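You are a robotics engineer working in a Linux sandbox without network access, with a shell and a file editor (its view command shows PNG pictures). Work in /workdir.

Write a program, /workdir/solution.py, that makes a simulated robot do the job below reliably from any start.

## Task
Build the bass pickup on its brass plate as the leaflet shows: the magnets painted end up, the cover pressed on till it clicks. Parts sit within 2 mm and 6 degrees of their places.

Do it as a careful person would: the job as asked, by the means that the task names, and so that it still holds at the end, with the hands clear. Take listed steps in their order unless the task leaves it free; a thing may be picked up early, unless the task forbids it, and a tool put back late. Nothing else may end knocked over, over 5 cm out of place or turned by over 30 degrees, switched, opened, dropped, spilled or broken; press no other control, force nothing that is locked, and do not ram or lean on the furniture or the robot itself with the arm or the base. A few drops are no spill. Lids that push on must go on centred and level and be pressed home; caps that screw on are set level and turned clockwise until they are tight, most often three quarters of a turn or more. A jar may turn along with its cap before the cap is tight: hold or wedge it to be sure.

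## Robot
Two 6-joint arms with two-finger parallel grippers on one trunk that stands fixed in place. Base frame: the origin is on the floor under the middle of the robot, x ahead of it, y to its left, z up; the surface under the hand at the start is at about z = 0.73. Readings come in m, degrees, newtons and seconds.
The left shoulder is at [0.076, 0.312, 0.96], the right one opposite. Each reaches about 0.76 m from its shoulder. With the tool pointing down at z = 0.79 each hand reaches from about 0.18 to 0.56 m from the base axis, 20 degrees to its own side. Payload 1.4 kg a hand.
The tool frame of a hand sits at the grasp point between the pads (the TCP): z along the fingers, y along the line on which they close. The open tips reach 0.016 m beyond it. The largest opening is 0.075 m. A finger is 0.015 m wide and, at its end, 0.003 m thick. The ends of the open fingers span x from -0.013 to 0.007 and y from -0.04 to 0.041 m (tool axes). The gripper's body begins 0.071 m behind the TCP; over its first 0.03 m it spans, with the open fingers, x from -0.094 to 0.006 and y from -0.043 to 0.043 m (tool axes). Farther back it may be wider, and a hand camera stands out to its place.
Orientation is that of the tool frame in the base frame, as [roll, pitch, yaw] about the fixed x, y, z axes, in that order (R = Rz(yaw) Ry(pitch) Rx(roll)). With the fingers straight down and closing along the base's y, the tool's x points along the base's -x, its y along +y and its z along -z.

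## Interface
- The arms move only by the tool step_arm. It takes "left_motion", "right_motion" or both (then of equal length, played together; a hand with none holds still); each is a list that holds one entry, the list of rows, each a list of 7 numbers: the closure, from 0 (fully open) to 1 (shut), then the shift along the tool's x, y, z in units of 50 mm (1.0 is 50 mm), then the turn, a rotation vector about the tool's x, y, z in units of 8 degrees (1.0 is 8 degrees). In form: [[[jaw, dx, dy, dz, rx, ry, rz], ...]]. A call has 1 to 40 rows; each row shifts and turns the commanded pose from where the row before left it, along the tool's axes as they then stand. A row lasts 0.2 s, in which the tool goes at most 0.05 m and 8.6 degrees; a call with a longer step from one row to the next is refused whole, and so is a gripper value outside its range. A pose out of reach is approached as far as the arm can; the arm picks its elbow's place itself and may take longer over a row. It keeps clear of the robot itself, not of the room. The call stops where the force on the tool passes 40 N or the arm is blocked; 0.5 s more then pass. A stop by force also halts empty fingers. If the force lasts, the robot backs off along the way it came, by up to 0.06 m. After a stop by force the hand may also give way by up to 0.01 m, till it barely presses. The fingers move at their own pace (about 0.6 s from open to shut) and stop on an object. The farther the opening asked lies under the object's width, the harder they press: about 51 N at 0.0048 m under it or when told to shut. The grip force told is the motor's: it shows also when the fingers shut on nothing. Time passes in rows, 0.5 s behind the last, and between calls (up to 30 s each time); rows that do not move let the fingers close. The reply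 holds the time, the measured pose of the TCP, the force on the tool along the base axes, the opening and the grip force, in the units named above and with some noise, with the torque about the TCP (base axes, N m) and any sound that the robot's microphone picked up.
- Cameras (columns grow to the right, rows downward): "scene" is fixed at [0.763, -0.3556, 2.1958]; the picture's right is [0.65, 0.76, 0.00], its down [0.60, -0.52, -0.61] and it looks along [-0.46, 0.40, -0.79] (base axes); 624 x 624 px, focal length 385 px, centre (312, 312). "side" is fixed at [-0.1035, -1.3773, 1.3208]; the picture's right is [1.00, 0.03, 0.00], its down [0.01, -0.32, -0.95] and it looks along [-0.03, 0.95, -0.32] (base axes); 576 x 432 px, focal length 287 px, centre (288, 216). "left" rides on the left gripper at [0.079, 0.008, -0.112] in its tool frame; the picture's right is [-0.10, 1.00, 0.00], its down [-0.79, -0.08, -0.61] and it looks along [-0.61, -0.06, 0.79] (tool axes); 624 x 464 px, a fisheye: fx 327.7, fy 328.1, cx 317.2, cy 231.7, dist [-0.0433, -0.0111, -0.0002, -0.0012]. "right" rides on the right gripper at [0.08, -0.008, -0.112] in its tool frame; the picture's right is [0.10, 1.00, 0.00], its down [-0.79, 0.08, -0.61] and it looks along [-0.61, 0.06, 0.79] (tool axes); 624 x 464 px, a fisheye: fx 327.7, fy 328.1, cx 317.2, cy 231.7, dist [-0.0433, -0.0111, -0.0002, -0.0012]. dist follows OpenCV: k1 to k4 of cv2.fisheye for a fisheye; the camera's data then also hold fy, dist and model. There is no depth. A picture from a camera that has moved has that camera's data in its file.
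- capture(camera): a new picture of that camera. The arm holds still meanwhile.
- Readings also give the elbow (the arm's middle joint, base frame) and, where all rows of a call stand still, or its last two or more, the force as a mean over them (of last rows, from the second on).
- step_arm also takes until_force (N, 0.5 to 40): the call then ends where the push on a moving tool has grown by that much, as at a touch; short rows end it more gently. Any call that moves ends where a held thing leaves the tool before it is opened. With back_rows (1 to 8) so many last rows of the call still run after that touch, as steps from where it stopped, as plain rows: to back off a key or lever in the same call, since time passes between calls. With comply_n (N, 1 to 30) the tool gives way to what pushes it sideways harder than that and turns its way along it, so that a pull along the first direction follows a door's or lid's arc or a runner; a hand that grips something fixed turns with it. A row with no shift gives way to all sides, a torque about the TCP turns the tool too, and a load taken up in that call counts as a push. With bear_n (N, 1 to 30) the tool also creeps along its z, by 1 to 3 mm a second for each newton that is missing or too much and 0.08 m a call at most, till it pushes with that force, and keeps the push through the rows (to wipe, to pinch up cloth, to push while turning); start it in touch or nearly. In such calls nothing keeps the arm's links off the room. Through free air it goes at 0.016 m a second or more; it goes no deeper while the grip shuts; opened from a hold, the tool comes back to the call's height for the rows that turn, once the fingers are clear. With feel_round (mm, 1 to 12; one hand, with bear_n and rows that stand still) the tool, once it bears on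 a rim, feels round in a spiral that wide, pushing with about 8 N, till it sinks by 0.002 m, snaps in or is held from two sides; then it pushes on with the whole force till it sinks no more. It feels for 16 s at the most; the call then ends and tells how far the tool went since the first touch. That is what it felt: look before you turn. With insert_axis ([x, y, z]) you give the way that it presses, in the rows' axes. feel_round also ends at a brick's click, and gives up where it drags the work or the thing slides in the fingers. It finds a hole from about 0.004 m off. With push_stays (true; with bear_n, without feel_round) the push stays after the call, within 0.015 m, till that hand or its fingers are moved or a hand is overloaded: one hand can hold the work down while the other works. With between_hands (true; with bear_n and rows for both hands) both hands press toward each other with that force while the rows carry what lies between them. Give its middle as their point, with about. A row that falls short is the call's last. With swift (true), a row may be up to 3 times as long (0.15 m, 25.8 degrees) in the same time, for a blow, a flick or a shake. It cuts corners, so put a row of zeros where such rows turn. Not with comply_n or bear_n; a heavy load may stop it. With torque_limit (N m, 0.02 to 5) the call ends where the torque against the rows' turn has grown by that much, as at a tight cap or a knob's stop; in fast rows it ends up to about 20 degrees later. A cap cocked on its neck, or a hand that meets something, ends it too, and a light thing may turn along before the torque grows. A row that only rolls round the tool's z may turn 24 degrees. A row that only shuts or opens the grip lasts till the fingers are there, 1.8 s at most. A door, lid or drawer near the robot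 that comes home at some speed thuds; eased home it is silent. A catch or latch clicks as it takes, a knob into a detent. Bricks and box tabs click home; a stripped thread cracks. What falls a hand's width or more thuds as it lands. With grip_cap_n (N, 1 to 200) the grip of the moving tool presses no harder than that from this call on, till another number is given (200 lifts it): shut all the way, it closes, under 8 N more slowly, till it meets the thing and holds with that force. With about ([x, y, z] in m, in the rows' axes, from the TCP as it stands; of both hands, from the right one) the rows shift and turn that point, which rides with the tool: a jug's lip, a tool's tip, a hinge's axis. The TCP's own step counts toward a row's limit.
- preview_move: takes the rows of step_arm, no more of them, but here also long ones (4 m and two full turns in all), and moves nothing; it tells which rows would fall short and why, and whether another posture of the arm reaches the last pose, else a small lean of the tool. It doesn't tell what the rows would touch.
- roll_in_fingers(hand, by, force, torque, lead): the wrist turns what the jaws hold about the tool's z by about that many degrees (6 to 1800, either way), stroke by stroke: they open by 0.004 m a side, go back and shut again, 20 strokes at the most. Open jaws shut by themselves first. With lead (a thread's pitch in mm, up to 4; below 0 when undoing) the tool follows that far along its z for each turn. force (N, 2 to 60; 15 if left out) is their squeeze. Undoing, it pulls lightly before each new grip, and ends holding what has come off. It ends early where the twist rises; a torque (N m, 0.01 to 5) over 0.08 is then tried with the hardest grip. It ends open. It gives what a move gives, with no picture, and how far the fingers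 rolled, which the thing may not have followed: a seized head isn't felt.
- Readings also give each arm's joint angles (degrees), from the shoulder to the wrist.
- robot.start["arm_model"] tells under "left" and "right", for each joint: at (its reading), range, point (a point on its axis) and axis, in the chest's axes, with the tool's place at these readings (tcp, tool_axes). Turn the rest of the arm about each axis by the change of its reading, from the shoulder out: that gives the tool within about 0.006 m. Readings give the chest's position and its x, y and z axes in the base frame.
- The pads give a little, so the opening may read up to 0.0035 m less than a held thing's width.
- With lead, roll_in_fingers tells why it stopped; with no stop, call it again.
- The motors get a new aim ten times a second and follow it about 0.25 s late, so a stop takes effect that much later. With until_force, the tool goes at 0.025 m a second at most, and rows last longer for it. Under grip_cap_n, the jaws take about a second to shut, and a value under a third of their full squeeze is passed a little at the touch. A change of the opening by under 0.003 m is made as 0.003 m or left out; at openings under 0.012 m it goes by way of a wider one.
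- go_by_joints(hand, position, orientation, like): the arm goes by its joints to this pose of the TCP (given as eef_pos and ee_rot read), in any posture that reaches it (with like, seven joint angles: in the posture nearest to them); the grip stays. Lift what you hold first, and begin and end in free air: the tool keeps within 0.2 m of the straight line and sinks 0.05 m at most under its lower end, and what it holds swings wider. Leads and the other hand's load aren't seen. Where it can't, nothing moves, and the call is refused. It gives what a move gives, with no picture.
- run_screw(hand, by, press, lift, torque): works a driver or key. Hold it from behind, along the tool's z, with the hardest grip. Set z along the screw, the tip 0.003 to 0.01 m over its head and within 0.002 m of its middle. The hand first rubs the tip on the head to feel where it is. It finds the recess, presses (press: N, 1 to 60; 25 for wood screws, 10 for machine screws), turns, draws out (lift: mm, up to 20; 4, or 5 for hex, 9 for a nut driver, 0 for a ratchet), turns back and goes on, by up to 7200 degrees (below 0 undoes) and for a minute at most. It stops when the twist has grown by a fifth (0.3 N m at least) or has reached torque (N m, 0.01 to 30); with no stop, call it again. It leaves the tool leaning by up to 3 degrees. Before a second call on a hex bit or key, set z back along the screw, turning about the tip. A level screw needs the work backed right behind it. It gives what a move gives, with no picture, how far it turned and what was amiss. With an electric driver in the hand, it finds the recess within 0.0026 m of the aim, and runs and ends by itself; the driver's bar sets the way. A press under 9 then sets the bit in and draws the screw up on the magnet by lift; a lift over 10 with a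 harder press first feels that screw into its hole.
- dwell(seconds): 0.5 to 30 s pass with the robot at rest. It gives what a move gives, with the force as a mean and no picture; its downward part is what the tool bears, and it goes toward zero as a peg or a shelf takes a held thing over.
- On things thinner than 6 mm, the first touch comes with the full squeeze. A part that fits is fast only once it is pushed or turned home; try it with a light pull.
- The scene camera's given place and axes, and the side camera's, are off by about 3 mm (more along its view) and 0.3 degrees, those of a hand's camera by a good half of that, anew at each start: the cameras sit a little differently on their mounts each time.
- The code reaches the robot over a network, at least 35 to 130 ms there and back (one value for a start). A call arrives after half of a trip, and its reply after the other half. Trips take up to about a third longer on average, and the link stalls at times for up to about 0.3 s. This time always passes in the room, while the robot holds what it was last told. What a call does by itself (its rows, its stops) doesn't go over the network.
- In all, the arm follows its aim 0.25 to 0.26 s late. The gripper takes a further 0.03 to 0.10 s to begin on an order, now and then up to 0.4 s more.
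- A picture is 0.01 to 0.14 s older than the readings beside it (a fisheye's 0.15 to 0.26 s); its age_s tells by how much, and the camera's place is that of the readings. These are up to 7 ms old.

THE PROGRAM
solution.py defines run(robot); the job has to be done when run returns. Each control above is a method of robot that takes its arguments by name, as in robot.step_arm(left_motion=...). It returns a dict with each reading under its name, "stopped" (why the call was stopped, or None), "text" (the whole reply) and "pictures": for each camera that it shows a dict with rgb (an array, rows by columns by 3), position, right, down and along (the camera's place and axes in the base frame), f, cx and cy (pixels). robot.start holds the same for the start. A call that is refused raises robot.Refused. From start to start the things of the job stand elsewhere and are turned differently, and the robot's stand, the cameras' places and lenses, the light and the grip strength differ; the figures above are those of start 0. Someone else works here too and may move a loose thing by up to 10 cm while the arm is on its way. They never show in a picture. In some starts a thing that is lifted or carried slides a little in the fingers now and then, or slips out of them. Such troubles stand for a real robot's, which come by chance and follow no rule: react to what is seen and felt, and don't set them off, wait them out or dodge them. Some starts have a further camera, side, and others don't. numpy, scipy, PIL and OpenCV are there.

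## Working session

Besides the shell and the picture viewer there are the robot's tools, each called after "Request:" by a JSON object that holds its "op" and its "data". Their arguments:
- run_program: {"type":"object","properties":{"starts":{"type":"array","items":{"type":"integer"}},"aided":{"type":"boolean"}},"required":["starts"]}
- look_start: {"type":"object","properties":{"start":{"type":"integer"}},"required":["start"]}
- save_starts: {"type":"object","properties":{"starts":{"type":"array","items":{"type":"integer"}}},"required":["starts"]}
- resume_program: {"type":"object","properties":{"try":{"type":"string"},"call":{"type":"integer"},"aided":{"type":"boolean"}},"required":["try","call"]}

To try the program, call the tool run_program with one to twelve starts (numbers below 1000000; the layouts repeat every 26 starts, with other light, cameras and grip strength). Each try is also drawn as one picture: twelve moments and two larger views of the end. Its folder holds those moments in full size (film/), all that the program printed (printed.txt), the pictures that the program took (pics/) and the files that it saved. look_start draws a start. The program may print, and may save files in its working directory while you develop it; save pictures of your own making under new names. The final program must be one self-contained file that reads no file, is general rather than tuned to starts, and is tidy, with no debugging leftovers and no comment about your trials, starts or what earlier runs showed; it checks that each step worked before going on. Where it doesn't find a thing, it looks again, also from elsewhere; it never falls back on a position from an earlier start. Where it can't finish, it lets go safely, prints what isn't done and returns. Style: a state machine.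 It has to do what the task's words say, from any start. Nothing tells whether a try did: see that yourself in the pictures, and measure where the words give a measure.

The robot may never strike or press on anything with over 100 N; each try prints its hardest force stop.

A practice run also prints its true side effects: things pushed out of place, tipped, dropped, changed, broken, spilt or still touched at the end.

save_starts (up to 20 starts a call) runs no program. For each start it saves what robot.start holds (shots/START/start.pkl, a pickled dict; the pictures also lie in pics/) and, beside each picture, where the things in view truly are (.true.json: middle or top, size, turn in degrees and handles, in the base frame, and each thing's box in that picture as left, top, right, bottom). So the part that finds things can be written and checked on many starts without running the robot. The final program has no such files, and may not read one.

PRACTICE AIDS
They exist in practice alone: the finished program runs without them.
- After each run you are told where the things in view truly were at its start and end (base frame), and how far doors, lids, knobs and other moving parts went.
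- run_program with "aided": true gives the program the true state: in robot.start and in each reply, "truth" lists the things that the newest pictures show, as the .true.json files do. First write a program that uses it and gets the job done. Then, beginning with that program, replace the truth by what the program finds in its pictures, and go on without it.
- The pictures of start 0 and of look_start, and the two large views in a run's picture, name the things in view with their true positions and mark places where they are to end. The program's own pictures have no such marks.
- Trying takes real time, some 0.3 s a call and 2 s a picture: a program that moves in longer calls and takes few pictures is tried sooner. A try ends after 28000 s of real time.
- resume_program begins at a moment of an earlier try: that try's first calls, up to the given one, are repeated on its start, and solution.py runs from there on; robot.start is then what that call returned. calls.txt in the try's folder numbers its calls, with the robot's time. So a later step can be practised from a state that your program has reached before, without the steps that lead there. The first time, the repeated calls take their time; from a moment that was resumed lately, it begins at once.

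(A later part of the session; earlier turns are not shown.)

Request:
{"op": "run_program", "data": {"starts": [72,98,59,85,88,89,101,82], "aided": true}}

```text
start 72: the program ran to its end; ended at 143 s after 100 calls; force stops 0; side effects: none; picture: runs/028_start72/film.png
truly, at the start (base frame, m): wound coil middle [0.456, 0.086, 0.746], turned 53.0 degrees; wound coil middle [0.536, -0.272, 0.742], turned -4.0 degrees; red pole magnet middle [0.574, 0.129, 0.749], turned -90.0 degrees; red pole magnet middle [0.526, 0.065, 0.749], turned -90.0 degrees; blue pole magnet middle [0.526, 0.129, 0.748], turned -90.0 degrees; blue pole magnet middle [0.526, 0.033, 0.748], turned -90.0 degrees; black pickup cover middle [0.498, -0.185, 0.747], turned -87.0 degrees; yellow band t-shirt middle [0.655, 0.414, 0.765], its own corners (two of the hem, then the upper outer ends) [[0.65, 0.333, 0.732], [0.632, 0.409, 0.731], [0.753, 0.43, 0.731], [0.582, 0.353, 0.733]], the middle of its top edge [0.708, 0.506, 0.732], 17% lying open; pickup kit board middle [0.55, -0.05, 0.738], turned -90.0 degrees; brass pickup plate middle [0.55, -0.05, 0.743], turned -90.0 degrees
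truly, at the end (base frame, m): wound coil middle [0.562, -0.05, 0.749], turned 90.0 degrees; wound coil middle [0.539, -0.05, 0.749], turned -90.0 degrees; blue pole magnet middle [0.574, 0.097, 0.748], turned -90.0 degrees; red pole magnet middle [0.574, 0.129, 0.749], turned -90.0 degrees; red pole magnet middle [0.526, 0.065, 0.749], turned -90.0 degrees; blue pole magnet middle [0.526, 0.129, 0.748], turned -90.0 degrees; blue pole magnet middle [0.574, 0.065, 0.748], turned -90.0 degrees; red pole magnet middle [0.574, 0.033, 0.749], turned -90.0 degrees; red pole magnet middle [0.526, 0.097, 0.749], turned -90.0 degrees; blue pole magnet middle [0.526, 0.033, 0.748], turned -90.0 degrees; black pickup cover middle [0.498, -0.185, 0.747], turned -87.0 degrees; brass pickup plate middle [0.55, -0.05, 0.743], turned -90.0 degrees; pickup kit board middle [0.55, -0.05, 0.738], turned -90.0 degrees; pickup leaflet middle [0.856, -0.102, 0.863], turned -92.0 degrees; yellow band t-shirt middle [0.655, 0.414, 0.765], its own corners (two of the hem, then the upper outer ends) [[0.65, 0.333, 0.732], [0.632, 0.409, 0.731], [0.753, 0.43, 0.731], [0.582, 0.353, 0.733]], the middle of its top edge [0.708, 0.506, 0.732], 17% lying open

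start 98: the program ran to its end; ended at 166 s after 131 calls; force stops 0; side effects: none; picture: runs/028_start98/film.png
truly, at the start (base frame, m): wound coil middle [0.456, 0.086, 0.746], turned 53.0 degrees; wound coil middle [0.536, -0.272, 0.742], turned -4.0 degrees; blue pole magnet middle [0.574, 0.097, 0.748], turned -90.0 degrees; red pole magnet middle [0.574, 0.129, 0.749], turned -90.0 degrees; red pole magnet middle [0.526, 0.065, 0.749], turned -90.0 degrees; blue pole magnet middle [0.526, 0.129, 0.748], turned -90.0 degrees; blue pole magnet middle [0.574, 0.065, 0.748], turned -90.0 degrees; red pole magnet middle [0.574, 0.033, 0.749], turned -90.0 degrees; red pole magnet middle [0.526, 0.097, 0.749], turned -90.0 degrees; blue pole magnet middle [0.526, 0.033, 0.748], turned -90.0 degrees; black pickup cover middle [0.498, -0.185, 0.747], turned -87.0 degrees; brass pickup plate middle [0.55, -0.05, 0.743], turned -90.0 degrees; pickup kit board middle [0.55, -0.05, 0.738], turned -90.0 degrees; yellow band t-shirt middle [0.655, 0.414, 0.765], its own corners (two of the hem, then the upper outer ends) [[0.65, 0.333, 0.732], [0.632, 0.409, 0.731], [0.753, 0.43, 0.731], [0.582, 0.353, 0.733]], the middle of its top edge [0.708, 0.506, 0.732], 17% lying open
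truly, at the end (base frame, m): wound coil middle [0.539, -0.05, 0.749], turned 90.0 degrees; wound coil middle [0.562, -0.05, 0.749], turned 90.0 degrees; blue pole magnet middle [0.574, 0.097, 0.748], turned -90.0 degrees; red pole magnet middle [0.574, 0.129, 0.749], turned -90.0 degrees; red pole magnet middle [0.526, 0.065, 0.749], turned -90.0 degrees; blue pole magnet middle [0.526, 0.129, 0.748], turned -90.0 degrees; blue pole magnet middle [0.574, 0.065, 0.748], turned -90.0 degrees; red pole magnet middle [0.574, 0.033, 0.749], turned -90.0 degrees; red pole magnet middle [0.526, 0.097, 0.749], turned -90.0 degrees; blue pole magnet middle [0.526, 0.033, 0.748], turned -90.0 degrees; black pickup cover middle [0.498, -0.185, 0.747], turned -87.0 degrees; brass pickup plate middle [0.55, -0.05, 0.743], turned -90.0 degrees; pickup kit board middle [0.55, -0.05, 0.738], turned -90.0 degrees; pickup leaflet middle [0.856, -0.102, 0.863], turned -92.0 degrees; yellow band t-shirt middle [0.655, 0.414, 0.765], its own corners (two of the hem, then the upper outer ends) [[0.65, 0.333, 0.732], [0.632, 0.409, 0.731], [0.753, 0.43, 0.731], [0.582, 0.353, 0.733]], the middle of its top edge [0.708, 0.506, 0.732], 17% lying open; orange cloth middle [0.719, -0.464, 0.749], its own corners [[0.625, -0.498, 0.731], [0.696, -0.543, 0.731], [0.746, -0.429, 0.753], [0.67, -0.437, 0.731]], 22% lying open

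start 59: the program ran to its end; ended at 302 s after 155 calls; force stops 0; side effects: none; picture: runs/028_start59/film.png
truly, at the start (base frame, m): wound coil middle [0.656, -0.101, 0.742], turned -109.0 degrees; wound coil middle [0.56, -0.035, 0.746], turned -95.0 degrees; black pickup cover middle [0.498, -0.035, 0.747], turned -87.0 degrees; pickup kit board middle [0.55, 0.1, 0.738], turned -90.0 degrees; brass pickup plate middle [0.55, 0.1, 0.743], turned -90.0 degrees
truly, at the end (base frame, m): wound coil middle [0.539, 0.1, 0.749], turned 91.0 degrees; wound coil middle [0.561, 0.101, 0.749], turned -90.0 degrees; blue pole magnet middle [0.574, 0.247, 0.748], turned -90.0 degrees; red pole magnet middle [0.574, 0.279, 0.749], turned -90.0 degrees; red pole magnet middle [0.526, 0.215, 0.749], turned -90.0 degrees; blue pole magnet middle [0.526, 0.279, 0.748], turned -90.0 degrees; blue pole magnet middle [0.574, 0.215, 0.748], turned -90.0 degrees; red pole magnet middle [0.526, 0.247, 0.749], turned -90.0 degrees; blue pole magnet middle [0.526, 0.183, 0.748], turned -90.0 degrees; black pickup cover middle [0.498, -0.035, 0.747], turned -87.0 degrees; brass pickup plate middle [0.55, 0.1, 0.743], turned -90.0 degrees; pickup kit board middle [0.55, 0.1, 0.738], turned -90.0 degrees; pickup leaflet middle [0.863, 0.112, 0.863], turned -90.0 degrees

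start 85: the program ran to its end; ended at 298 s after 146 calls; force stops 0; side effects: none; picture: runs/028_start85/film.png
truly, at the start (base frame, m): wound coil middle [0.656, -0.1, 0.742], turned -109.0 degrees; wound coil middle [0.56, -0.035, 0.746], turned -95.0 degrees; blue pole magnet middle [0.574, 0.247, 0.748], turned -90.0 degrees; red pole magnet middle [0.574, 0.279, 0.749], turned -90.0 degrees; red pole magnet middle [0.526, 0.215, 0.749], turned -90.0 degrees; blue pole magnet middle [0.526, 0.279, 0.748], turned -90.0 degrees; blue pole magnet middle [0.574, 0.215, 0.748], turned -90.0 degrees; red pole magnet middle [0.574, 0.183, 0.749], turned -90.0 degrees; red pole magnet middle [0.526, 0.247, 0.749], turned -90.0 degrees; blue pole magnet middle [0.526, 0.183, 0.748], turned -90.0 degrees; black pickup cover middle [0.498, -0.035, 0.747], turned -87.0 degrees; pickup kit board middle [0.55, 0.1, 0.738], turned -90.0 degrees; brass pickup plate middle [0.55, 0.1, 0.743], turned -90.0 degrees; orange cloth middle [0.719, -0.314, 0.749], its own corners [[0.625, -0.348, 0.731], [0.696, -0.393, 0.731], [0.746, -0.279, 0.753], [0.67, -0.287, 0.731]], 22% lying open
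truly, at the end (base frame, m): wound coil middle [0.538, 0.101, 0.749], turned 90.0 degrees; wound coil middle [0.561, 0.1, 0.749], turned -90.0 degrees; blue pole magnet middle [0.574, 0.247, 0.748], turned -90.0 degrees; red pole magnet middle [0.574, 0.279, 0.749], turned -90.0 degrees; red pole magnet middle [0.526, 0.215, 0.749], turned -90.0 degrees; blue pole magnet middle [0.526, 0.279, 0.748], turned -90.0 degrees; red pole magnet middle [0.526, 0.247, 0.749], turned -90.0 degrees; blue pole magnet middle [0.526, 0.183, 0.748], turned -90.0 degrees; black pickup cover middle [0.498, -0.035, 0.747], turned -87.0 degrees; brass pickup plate middle [0.55, 0.1, 0.743], turned -90.0 degrees; pickup kit board middle [0.55, 0.1, 0.738], turned -90.0 degrees; pickup leaflet middle [0.863, 0.112, 0.863], turned -90.0 degrees; order board middle [0.545, -0.36, 0.539], turned -90.0 degrees

start 88: the program ran to its end; ended at 122 s after 87 calls; force stops 0; side effects: none; picture: runs/028_start88/film.png
truly, at the start (base frame, m): wound coil middle [0.569, -0.282, 0.746], turned -20.0 degrees; wound coil middle [0.448, -0.323, 0.741], turned -3.0 degrees; blue pole magnet middle [0.524, 0.047, 0.748], turned -90.0 degrees; red pole magnet middle [0.524, 0.079, 0.749], turned -90.0 degrees; red pole magnet middle [0.476, 0.015, 0.749], turned -90.0 degrees; blue pole magnet middle [0.476, 0.079, 0.748], turned -90.0 degrees; blue pole magnet middle [0.524, 0.015, 0.748], turned -90.0 degrees; red pole magnet middle [0.476, 0.047, 0.749], turned -90.0 degrees; black pickup cover middle [0.448, -0.235, 0.747], turned -87.0 degrees; pickup kit board middle [0.5, -0.1, 0.738], turned -90.0 degrees; brass pickup plate middle [0.5, -0.1, 0.743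], turned -90.0 degrees; yellow band t-shirt middle [0.605, 0.364, 0.765], its own corners (two of the hem, then the upper outer ends) [[0.6, 0.283, 0.732], [0.582, 0.359, 0.731], [0.703, 0.38, 0.731], [0.532, 0.303, 0.733]], the middle of its top edge [0.658, 0.456, 0.732], 17% lying open
truly, at the end (base frame, m): wound coil middle [0.489, -0.1, 0.749], turned 90.0 degrees; wound coil middle [0.511, -0.1, 0.749], turned -90.0 degrees; blue pole magnet middle [0.524, 0.047, 0.748], turned -90.0 degrees; red pole magnet middle [0.524, 0.079, 0.749], turned -90.0 degrees; red pole magnet middle [0.476, 0.015, 0.749], turned -90.0 degrees; blue pole magnet middle [0.476, 0.079, 0.748], turned -90.0 degrees; blue pole magnet middle [0.524, 0.015, 0.748], turned -90.0 degrees; red pole magnet middle [0.524, -0.017, 0.749], turned -90.0 degrees; red pole magnet middle [0.476, 0.047, 0.749], turned -90.0 degrees; blue pole magnet middle [0.476, -0.017, 0.748], turned -90.0 degrees; black pickup cover middle [0.448, -0.235, 0.747], turned -87.0 degrees; brass pickup plate middle [0.5, -0.1, 0.743], turned -90.0 degrees; pickup kit board middle [0.5, -0.1, 0.738], turned -90.0 degrees; pickup leaflet middle [0.786, -0.054, 0.863], turned -87.0 degrees; yellow band t-shirt middle [0.605, 0.364, 0.765], its own corners (two of the hem, then the upper outer ends) [[0.6, 0.283, 0.732], [0.582, 0.359, 0.731], [0.703, 0.38, 0.731], [0.532, 0.303, 0.733]], the middle of its top edge [0.658, 0.456, 0.732], 17% lying open

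start 89: the program ran to its end; ended at 156 s after 113 calls; force stops 0; side effects: none; picture: runs/028_start89/film.png
truly, at the start (base frame, m): wound coil middle [0.449, 0.131, 0.744], turned -108.0 degrees; wound coil middle [0.588, -0.166, 0.746], turned 70.0 degrees; blue pole magnet middle [0.574, 0.147, 0.748], turned -90.0 degrees; red pole magnet middle [0.574, 0.179, 0.749], turned -90.0 degrees; red pole magnet middle [0.526, 0.115, 0.749], turned -90.0 degrees; blue pole magnet middle [0.526, 0.179, 0.748], turned -90.0 degrees; blue pole magnet middle [0.574, 0.115, 0.748], turned -90.0 degrees; red pole magnet middle [0.526, 0.147, 0.749], turned -90.0 degrees; black pickup cover middle [0.482, -0.197, 0.747], turned 105.0 degrees; brass pickup plate middle [0.55, 0.0, 0.743], turned -90.0 degrees; pickup kit board middle [0.55, 0.0, 0.738], turned -90.0 degrees; yellow band t-shirt middle [0.655, 0.464, 0.765], its own corners (two of the hem, then the upper outer ends) [[0.65, 0.383, 0.732], [0.632, 0.459, 0.731], [0.753, 0.48, 0.731], [0.582, 0.403, 0.733]], the middle of its top edge [0.708, 0.556, 0.732], 17% lying open
truly, at the end (base frame, m): wound coil middle [0.539, -0.001, 0.749], turned 90.0 degrees; wound coil middle [0.562, -0.001, 0.749], turned 90.0 degrees; blue pole magnet middle [0.574, 0.147, 0.748], turned -90.0 degrees; red pole magnet middle [0.574, 0.179, 0.749], turned -90.0 degrees; red pole magnet middle [0.526, 0.115, 0.749], turned -90.0 degrees; blue pole magnet middle [0.526, 0.179, 0.748], turned -90.0 degrees; red pole magnet middle [0.526, 0.147, 0.749], turned -90.0 degrees; blue pole magnet middle [0.526, 0.083, 0.748], turned -90.0 degrees; black pickup cover middle [0.482, -0.197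, 0.747], turned 105.0 degrees; brass pickup plate middle [0.55, 0.0, 0.743], turned -90.0 degrees; pickup kit board middle [0.55, 0.0, 0.738], turned -90.0 degrees; pickup leaflet middle [0.83, 0.095, 0.863], turned -82.0 degrees

start 101: the program ran to its end; ended at 119 s after 85 calls; force stops 0; side effects: none; picture: runs/028_start101/film.png
truly, at the start (base frame, m): wound coil middle [0.59, -0.173, 0.741], turned 11.0 degrees; wound coil middle [0.46, -0.174, 0.737], turned 178.0 degrees; blue pole magnet middle [0.524, 0.197, 0.748], turned -90.0 degrees; red pole magnet middle [0.524, 0.229, 0.749], turned -90.0 degrees; red pole magnet middle [0.476, 0.165, 0.749], turned -90.0 degrees; blue pole magnet middle [0.476, 0.229, 0.748], turned -90.0 degrees; blue pole magnet middle [0.524, 0.165, 0.748], turned -90.0 degrees; red pole magnet middle [0.524, 0.133, 0.749], turned -90.0 degrees; red pole magnet middle [0.476, 0.197, 0.749], turned -90.0 degrees; blue pole magnet middle [0.476, 0.133, 0.748], turned -90.0 degrees; black pickup cover middle [0.464, -0.079, 0.747], turned 0.0 degrees; pickup kit board middle [0.5, 0.05, 0.738], turned -90.0 degrees; brass pickup plate middle [0.5, 0.05, 0.743], turned -90.0 degrees; orange cloth middle [0.669, -0.364, 0.749], its own corners [[0.575, -0.398, 0.731], [0.646, -0.443, 0.731], [0.696, -0.329, 0.753], [0.62, -0.337, 0.731]], 22% lying open; yellow band t-shirt middle [0.605, 0.514, 0.765], its own corners (two of the hem, then the upper outer ends) [[0.601, 0.433, 0.732], [0.582, 0.509, 0.731], [0.703, 0.53, 0.731], [0.532, 0.453, 0.733]], the middle of its top edge [0.658, 0.606, 0.732], 17% lying open
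truly, at the end (base frame, m): wound coil middle [0.512, 0.049, 0.749], turned 90.0 degrees; wound coil middle [0.489, 0.05, 0.749], turned -90.0 degrees; blue pole magnet middle [0.524, 0.197, 0.748], turned -90.0 degrees; red pole magnet middle [0.524, 0.229, 0.749], turned -90.0 degrees; red pole magnet middle [0.476, 0.165, 0.749], turned -90.0 degrees; blue pole magnet middle [0.476, 0.229, 0.748], turned -90.0 degrees; blue pole magnet middle [0.524, 0.165, 0.748], turned -90.0 degrees; red pole magnet middle [0.524, 0.133, 0.749], turned -90.0 degrees; red pole magnet middle [0.476, 0.197, 0.749], turned -90.0 degrees; blue pole magnet middle [0.476, 0.133, 0.748], turned -90.0 degrees; black pickup cover middle [0.464, -0.079, 0.747], turned 0.0 degrees; brass pickup plate middle [0.5, 0.05, 0.743], turned -90.0 degrees; pickup kit board middle [0.5, 0.05, 0.738], turned -90.0 degrees; pickup leaflet middle [0.787, 0.077, 0.863], turned -84.0 degrees; yellow band t-shirt middle [0.605, 0.514, 0.765], its own corners (two of the hem, then the upper outer ends) [[0.601, 0.433, 0.732], [0.582, 0.509, 0.731], [0.703, 0.53, 0.731], [0.532, 0.453, 0.733]], the middle of its top edge [0.658, 0.606, 0.732], 17% lying open; orange cloth middle [0.669, -0.364, 0.749], its own corners [[0.575, -0.398, 0.731], [0.646, -0.443, 0.731], [0.696, -0.329, 0.753], [0.62, -0.337, 0.731]], 22% lying open

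start 82: the program ran to its end; ended at 109 s after 76 calls; force stops 0; side effects: none; picture: runs/028_start82/film.png
truly, at the start (base frame, m): wound coil middle [0.39, 0.149, 0.743], turned -54.0 degrees; wound coil middle [0.447, -0.171, 0.743], turned 163.0 degrees; blue pole magnet middle [0.524, 0.197, 0.748], turned -90.0 degrees; red pole magnet middle [0.524, 0.229, 0.749], turned -90.0 degrees; red pole magnet middle [0.476, 0.165, 0.749], turned -90.0 degrees; blue pole magnet middle [0.476, 0.229, 0.748], turned -90.0 degrees; blue pole magnet middle [0.524, 0.165, 0.748], turned -90.0 degrees; red pole magnet middle [0.524, 0.133, 0.749], turned -90.0 degrees; red pole magnet middle [0.476, 0.197, 0.749], turned -90.0 degrees; blue pole magnet middle [0.476, 0.133, 0.748], turned -90.0 degrees; black pickup cover middle [0.448, -0.085, 0.747], turned -87.0 degrees; brass pickup plate middle [0.5, 0.05, 0.743], turned -90.0 degrees; pickup kit board middle [0.5, 0.05, 0.738], turned -90.0 degrees; yellow band t-shirt middle [0.605, 0.514, 0.765], its own corners (two of the hem, then the upper outer ends) [[0.601, 0.433, 0.732], [0.582, 0.509, 0.731], [0.703, 0.53, 0.731], [0.532, 0.453, 0.733]], the middle of its top edge [0.658, 0.606, 0.732], 17% lying open
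truly, at the end (base frame, m): wound coil middle [0.489, 0.05, 0.749], turned -90.0 degrees; wound coil middle [0.512, 0.05, 0.749], turned -90.0 degrees; blue pole magnet middle [0.524, 0.197, 0.748], turned -90.0 degrees; red pole magnet middle [0.524, 0.229, 0.749], turned -90.0 degrees; red pole magnet middle [0.476, 0.165, 0.749], turned -90.0 degrees; blue pole magnet middle [0.476, 0.229, 0.748], turned -90.0 degrees; blue pole magnet middle [0.524, 0.165, 0.748], turned -90.0 degrees; red pole magnet middle [0.524, 0.133, 0.749], turned -90.0 degrees; red pole magnet middle [0.476, 0.197, 0.749], turned -90.0 degrees; blue pole magnet middle [0.476, 0.133, 0.748], turned -90.0 degrees; black pickup cover middle [0.448, -0.085, 0.747], turned -87.0 degrees; brass pickup plate middle [0.5, 0.05, 0.743], turned -90.0 degrees; pickup kit board middle [0.5, 0.05, 0.738], turned -90.0 degrees; pickup leaflet middle [0.78, -0.017, 0.863], turned -87.0 degrees; orange pick tin middle [0.45, -0.41, 0.552], turned -95.0 degrees; orange cloth middle [0.669, -0.364, 0.749], its own corners [[0.575, -0.398, 0.731], [0.646, -0.443, 0.731], [0.696, -0.329, 0.753], [0.62, -0.337, 0.731]], 22% lying open
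```

```bash
cd /workdir; for r in runs/028_*; do echo $r; grep -E "STATE.*(approach|drag|recover|survey|finish|set_down)|STRAY|DROPPED|TRUTH|Error|TEXT|LOST|GONE|DEPTH|OFF" $r/log.txt | sed 's/STATE //; s/ way None//; s/^ *OFF coil \(\[[^]]*\]\).*/OFF\1/; s/^ *DEPTH \([-0-9.]*\) of .*/D\1/' | cut -c1-130 | awk '/^(OFF|D[-0-9])/{printf "%s ",$0; f=1; next}{if(f)print ""; f=0; print}END{if(f)print ""}'; done
```

```text
runs/028_start101
13 t19 approach right coil(90.8 -226.2 8.4 y-79.6 t26.5) pitch 42 open 30 spin 0 
D6.0 OFF[2.12 5.78] OFF[3.19 5.98] OFF[0.5  0.89] OFF[0.99 0.53] 
50 t75 approach right coil(-42.1 -223.4 8.9 y-92.9 t3.3) pitch 28 open 35 spin 0 
D2.0 D3.4 OFF[0.82 4.64] OFF[0.42 0.2 ] 
runs/028_start59
13 t20 survey 
18 t31 approach left coil(11.5 -135.2 14.3 y-5.1 t1.9) pitch -24 open 35 spin 0 
D8.3 OFF[1.29 5.78] OFF[0.69 1.12] OFF[0.47 0.64] 
52 t86 drag right coil(111.2 -202.1 5.6 y-19.3 t36.4) pitch 36 at [  93.31 -232.52   23.63] way [-37.22 -14.65   0.  ]
65 t147 survey 
69 t155 approach right coil(73.4 -233.5 4.4 y-64.0 t1.7) pitch 42 open 35 spin 0 STAGE [-62.   0.]
D8.3 
89 t216 set_down 
97 t228 approach left coil(-61.3 -2.8 13.8 y0.2 t0.2) pitch 0 open 35 spin -180 
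D5.1 D7.1 D5.1 D1.3 D4.4 D2.8 OFF[0.2  3.98] OFF[0.36 0.27] 
runs/028_start72
13 t20 approach right coil(-14.6 -225.7 8.4 y-94.3 t30.9) pitch 42 open 30 spin 0 
 look 18 r ok corr [ 7.4   5.98 -2.1   1.59  1.23  0.31] op 30.4 board:72/179,..83..,159/181 cover:132/132 coil:10/152,..23..,24/1
18 t32 survey 
22 t42 approach right coil(-94.2 136.2 14.0 y-36.7 t0.8) pitch 42 open 35 spin 0 
D9.8 OFF[0.89 4.18] OFF[0.67 0.15] 
52 t82 approach right coil(-101.8 -241.9 5.2 y-80.4 t0.5) pitch -8 open 35 spin -180 
D4.4 D4.6 D2.2 D3.9 OFF[1.53 5.85] OFF[0.69 4.44] OFF[0.52 0.7 ] 
runs/028_start82
13 t20 approach right coil(-52.7 -223.3 8.9 y73.4 t10.5) pitch 36 open 35 spin -180 
D7.4 OFF[0.75 4.56] OFF[0.7  0.31] 
44 t66 approach left coil(-110.5 101.4 8.6 y35.9 t8.4) pitch 10 open 35 spin 0 
D3.0 OFF[0.4  3.81] OFF[0.4  0.54] 
runs/028_start85
13 t18 survey 
18 t28 approach left coil(11.2 -135.1 13.8 y-5.2 t1.2) pitch -24 open 35 spin 0 
D7.6 OFF[1.34 5.94] OFF[1.49 1.75] OFF[0.35 0.3 ] 
52 t80 drag right coil(111.5 -202.4 6.3 y-18.7 t35.3) pitch 36 at [  93.84 -232.94   23.65] way [-37.24 -14.6    0.  ]
65 t140 survey 
73 t159 approach right coil(70.1 -236.0 5.1 y-62.1 t0.4) pitch 42 open 35 spin 0 STAGE [-62.   0.]
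D9.1 
105 t237 set_down 
113 t248 approach left coil(-61.8 -0.3 13.7 y0.1 t0.2) pitch 0 open 35 spin -180 
D3.9 OFF[0.44 4.2 ] OFF[0.46 0.62] 
runs/028_start88
13 t20 approach right coil(-51.9 -226.3 8.0 y-93.6 t29.0) pitch -8 open 27 spin -180 
D6.6 OFF[1.6 6.5] OFF[0.48 4.04] OFF[0.45 0.27] 
47 t72 approach right coil(69.0 -182.2 14.0 y69.6 t1.0) pitch 20 open 35 spin -180 
D7.5 D6.0 D3.6 OFF[0.32 4.18] OFF[0.63 0.16] 
runs/028_start89
13 t20 approach right coil(37.6 -166.4 14.0 y-19.5 t3.0) pitch 42 open 35 spin 0 
 look 27 r LOST corr [-0.    0.    0.   -0.03 -0.07 -0.07] op 20.9 board:200/279,197/276 coil:94/116,..23..,67/122 cover:136/178,.
D9.4 OFF[2.07 7.01] OFF[0.62 3.2 ] OFF[1.13 0.42] 
47 t72 approach left coil(-103.1 131.7 11.1 y-17.9 t24.9) pitch -16 open 35 spin -180 
D1.4 D2.0 D4.4 D4.8 D4.9 D4.4 D3.5 OFF[1.12 5.79] OFF[0.36 4.59] OFF[0.4  0.26] 
runs/028_start98
13 t19 approach right coil(-14.6 -225.7 8.4 y-94.2 t31.5) pitch 42 open 27 spin 0 
 look 24 r LOST corr [ 0.01 -0.09  0.2   0.01 -0.    0.  ] op 27.4 board:63/97,..83..,57/82 coil:131/148  
 look 27 r LOST corr [0. 0. 0. 0. 0. 0.] op 20.9 board:60/92,..83..,82/101 coil:103/117  
D8.8 OFF[0.59 5.1 ] OFF[1.18 0.69] 
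44 t66 approach right coil(-94.2 136.2 14.0 y-36.6 t0.6) pitch 28 open 35 spin 0 
D4.6 D4.3 D4.4 D4.2 D8.4 D1.9 D2.0 D3.8 
93 t120 recover !! 1 the grip on the coil part is amiss
94 t121 approach right coil(-100.8 127.7 16.1 y-36.6 t16.6) pitch 28 open 35 spin 0 
 look 98 r ok corr [-0.45 -0.59 -0.98  0.08  0.01  0.09] op 35.0 board:191/201,190/199 plate:40/40 coil:5/152,..23..,13/152  ['GON
98 t125 approach right coil(-128.8 145.1 4.9 y-17.0 t0.4) pitch 28 open 35 spin 0 
D4.1 OFF[2.03 5.67] OFF[0.82 4.37] OFF[0.95 0.07] 
```

```bash
cd /workdir && cat dev/build.sh && wc -l src/*.py && cat src/a_geometry.py
```

```text
#!/bin/bash
cd /workdir; cat src/*.py > dev/lib.py
if [ -z "$1" ]; then cp dev/lib.py solution.py; else cat dev/lib.py dev/hooks.py $1 > solution.py; fi
python3 -m py_compile solution.py
  144 src/a_geometry.py
  207 src/b_vision.py
  171 src/c_search.py
  261 src/d_arm.py
  328 src/e_bench.py
  255 src/f_plan.py
  471 src/g_job.py
 1837 total
"""Builds the bass pickup as its leaflet shows.

The steps are: two coils onto the pins of the brass plate, four red magnets into
the inner holes, four blue ones into the outer holes, and the cover pressed on.

The arms' readings are off by degrees and millimetres, so every move that matters
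is referred to a picture from the hand's own camera. Edge models of the kit board
and of the parts are fitted to each picture; that gives the true pose of the hand
and of the parts in the board's frame ("world": origin under the middle of the
plate's nest, y along the board toward the magnet rack, z up). Lengths are in
millimetres and angles in degrees unless a name says otherwise.
"""
import itertools

import cv2
import numpy as np
from numpy.linalg import inv, norm
from scipy.spatial.transform import Rotation

# The kit.
BOARD_TOP_IN_BASE = 739.0
TABLE = -9.0
BOARD_HALF = (94.9, 210.0)
PLATE_HALF, PLATE_TOP = (25.05, 54.1), 2.6
NEST_TOP = 1.9
NEST_BLOCKS = {"-x": ((26, 33.4), (-32.65, 32.65)), "+x": ((-33.4, -26), (-32.65, 32.65)),  # by their inner sides
               "-y": ((-15.25, 15.25), (55, 62.45)), "+y": ((-15.25, 15.25), (-62.45, -55))}
PIN_Y, PIN_TOP = 39.0, 8.0
ROW_X, HOLE_YS = 11.25, (-28.5, -9.5, 9.5, 28.5)
RACK_X, RACK_Y, RACK_TOP = (-44.1, 44.1), (67.0, 195.3), 6.2
RACK_SLOTS = [(x, 83.0 + 32.0 * k) for x in (-24.0, 24.0) for k in range(4)]
MAGNET_RADIUS, PAINT_LENGTH = 4.6, 6.5
SIZES = {"plate": (50.1, 108.2, PLATE_TOP), "coil": (21.0, 86.0, 14.0), "cover": (49.0, 91.2, 16.0),
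         "red": (9.5, 9.5, 19.5), "blue": (9.5, 9.5, 17.5)}
MAGNETS = ("red", "blue")
LEAFLET_LEAN = 18.0

# The gripper, in the tool frame. A finger's points are (x, distance behind its pad, z).
FULL_OPENING = 75.0
FINGER_FRONT = np.array([(5.8, 2.85, 16), (5.3, 5.2, 2), (7.9, 8.3, -19), (5.9, 21.7, -45)])
FINGER_BACK = np.array([(-3.5, 0, 16), (-16.9, 0, 3), (-28.4, 0.7, -10), (-50.6, 2.2, -35)])
FINGER_ROOT = np.array([(5, 26, -52), (3, 26, -72), (3, 0, -72), (-84, 0, -62), (-84, 26, -66)])
FINGER_END = np.array([(6.0, 0, 16.0), (-1.0, 0, 16.0)])
PAD_END = np.array([(6.0, 0, 17.0), (-7.5, 0, 17.0)])
PAD_BACK = np.array([PAD_END[1], (-20, 0, 3), *FINGER_BACK[2:]])
HAND_EDGES = np.array([(x, y * side, z) for side in np.linspace(-1, 1, 9) for x, y, z in (
    (-94, 43, -71), (6, 43, -71), (-94, 48, -112), (62, 30, -96), (102, 30, -122), (-90, 45, -210), (0, 45, -210))])
GRIP_POINT = np.array([0, 0, 14.0])
JOINT_STIFFNESS = np.array([80, 80, 80, 10, 10, 10])  # N m per radian

X, Y, Z = np.eye(3)


class Setback(Exception):
    """A step didn't work."""


def turn(axis, degrees):
    """The rotation matrix about a unit axis."""
    x, y, z = axis
    k = np.array([[0, -z, y], [z, 0, -x], [-y, x, 0.0]])
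    angle = np.radians(degrees)
    return np.eye(3) + np.sin(angle) * k + (1 - np.cos(angle)) * k @ k


def frame(position=(0, 0, 0), rotation=None):
    pose = np.eye(4)
    pose[:3, 3] = position
    if rotation is not None:
        pose[:3, :3] = rotation
    return pose


def flat(x, y, z, yaw=0.0):
    return frame((x, y, z), turn(Z, yaw))


def place(pose, points):
    return np.asarray(points, float) @ pose[:3, :3].T + pose[:3, 3]


def raised(pose, height):
    return frame((0, 0, height)) @ pose


def way_out(tool):
    """The steepest way in which the fingers slide off what lies between them, for a millimetre of height."""
    up = Z - tool[2, 1] * tool[:3, 1]
    return up / up[2]


def withdrawn(tool, height):
    return frame(height * way_out(tool)) @ tool


def from_rotvec(degrees):
    angle = norm(degrees)
    return turn(np.asarray(degrees) / angle, angle) if angle > 1e-12 else np.eye(3)


def to_rotvec(rotation):
    return np.degrees(Rotation.from_matrix(rotation).as_rotvec())


def turned_about(pose, point, rotation):
    return frame(point, rotation) @ frame(-np.asarray(point)) @ pose


def difference(a, b):
    """The shift and the turn about its own origin that take pose b to pose a."""
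    return np.r_[a[:3, 3] - b[:3, 3], to_rotvec(a[:3, :3] @ b[:3, :3].T)]


def displaced(pose, change):
    return frame(pose[:3, 3] + change[:3], from_rotvec(change[3:]) @ pose[:3, :3])


def yaw_of(pose):
    return np.degrees(np.arctan2(-pose[0, 1], pose[1, 1]))


def tilt_of(pose):
    return np.degrees(np.arccos(np.clip(pose[2, 2], -1, 1)))


def wrapped(angle, period=360.0):
    return (angle + period / 2) % period - period / 2


def hand_axes(yaw, pitch=0.0, roll=0.0):
    """Fingers down. With yaw 0 the camera is on the robot's side; a positive pitch lowers it."""
    return turn(Z, yaw) @ turn(X, roll) @ turn(Y, -pitch) @ np.diag([-1.0, 1.0, -1.0])


def both_fingers(points, opening):
    """A finger's points in the tool frame, once for each finger."""
    one = np.asarray(points, float) + (0, opening / 2, 0)
    return one, one * (1, -1, 1)


def box_corners(xs, ys, zs):
    return np.array(list(itertools.product(xs, ys, zs)), float)
```

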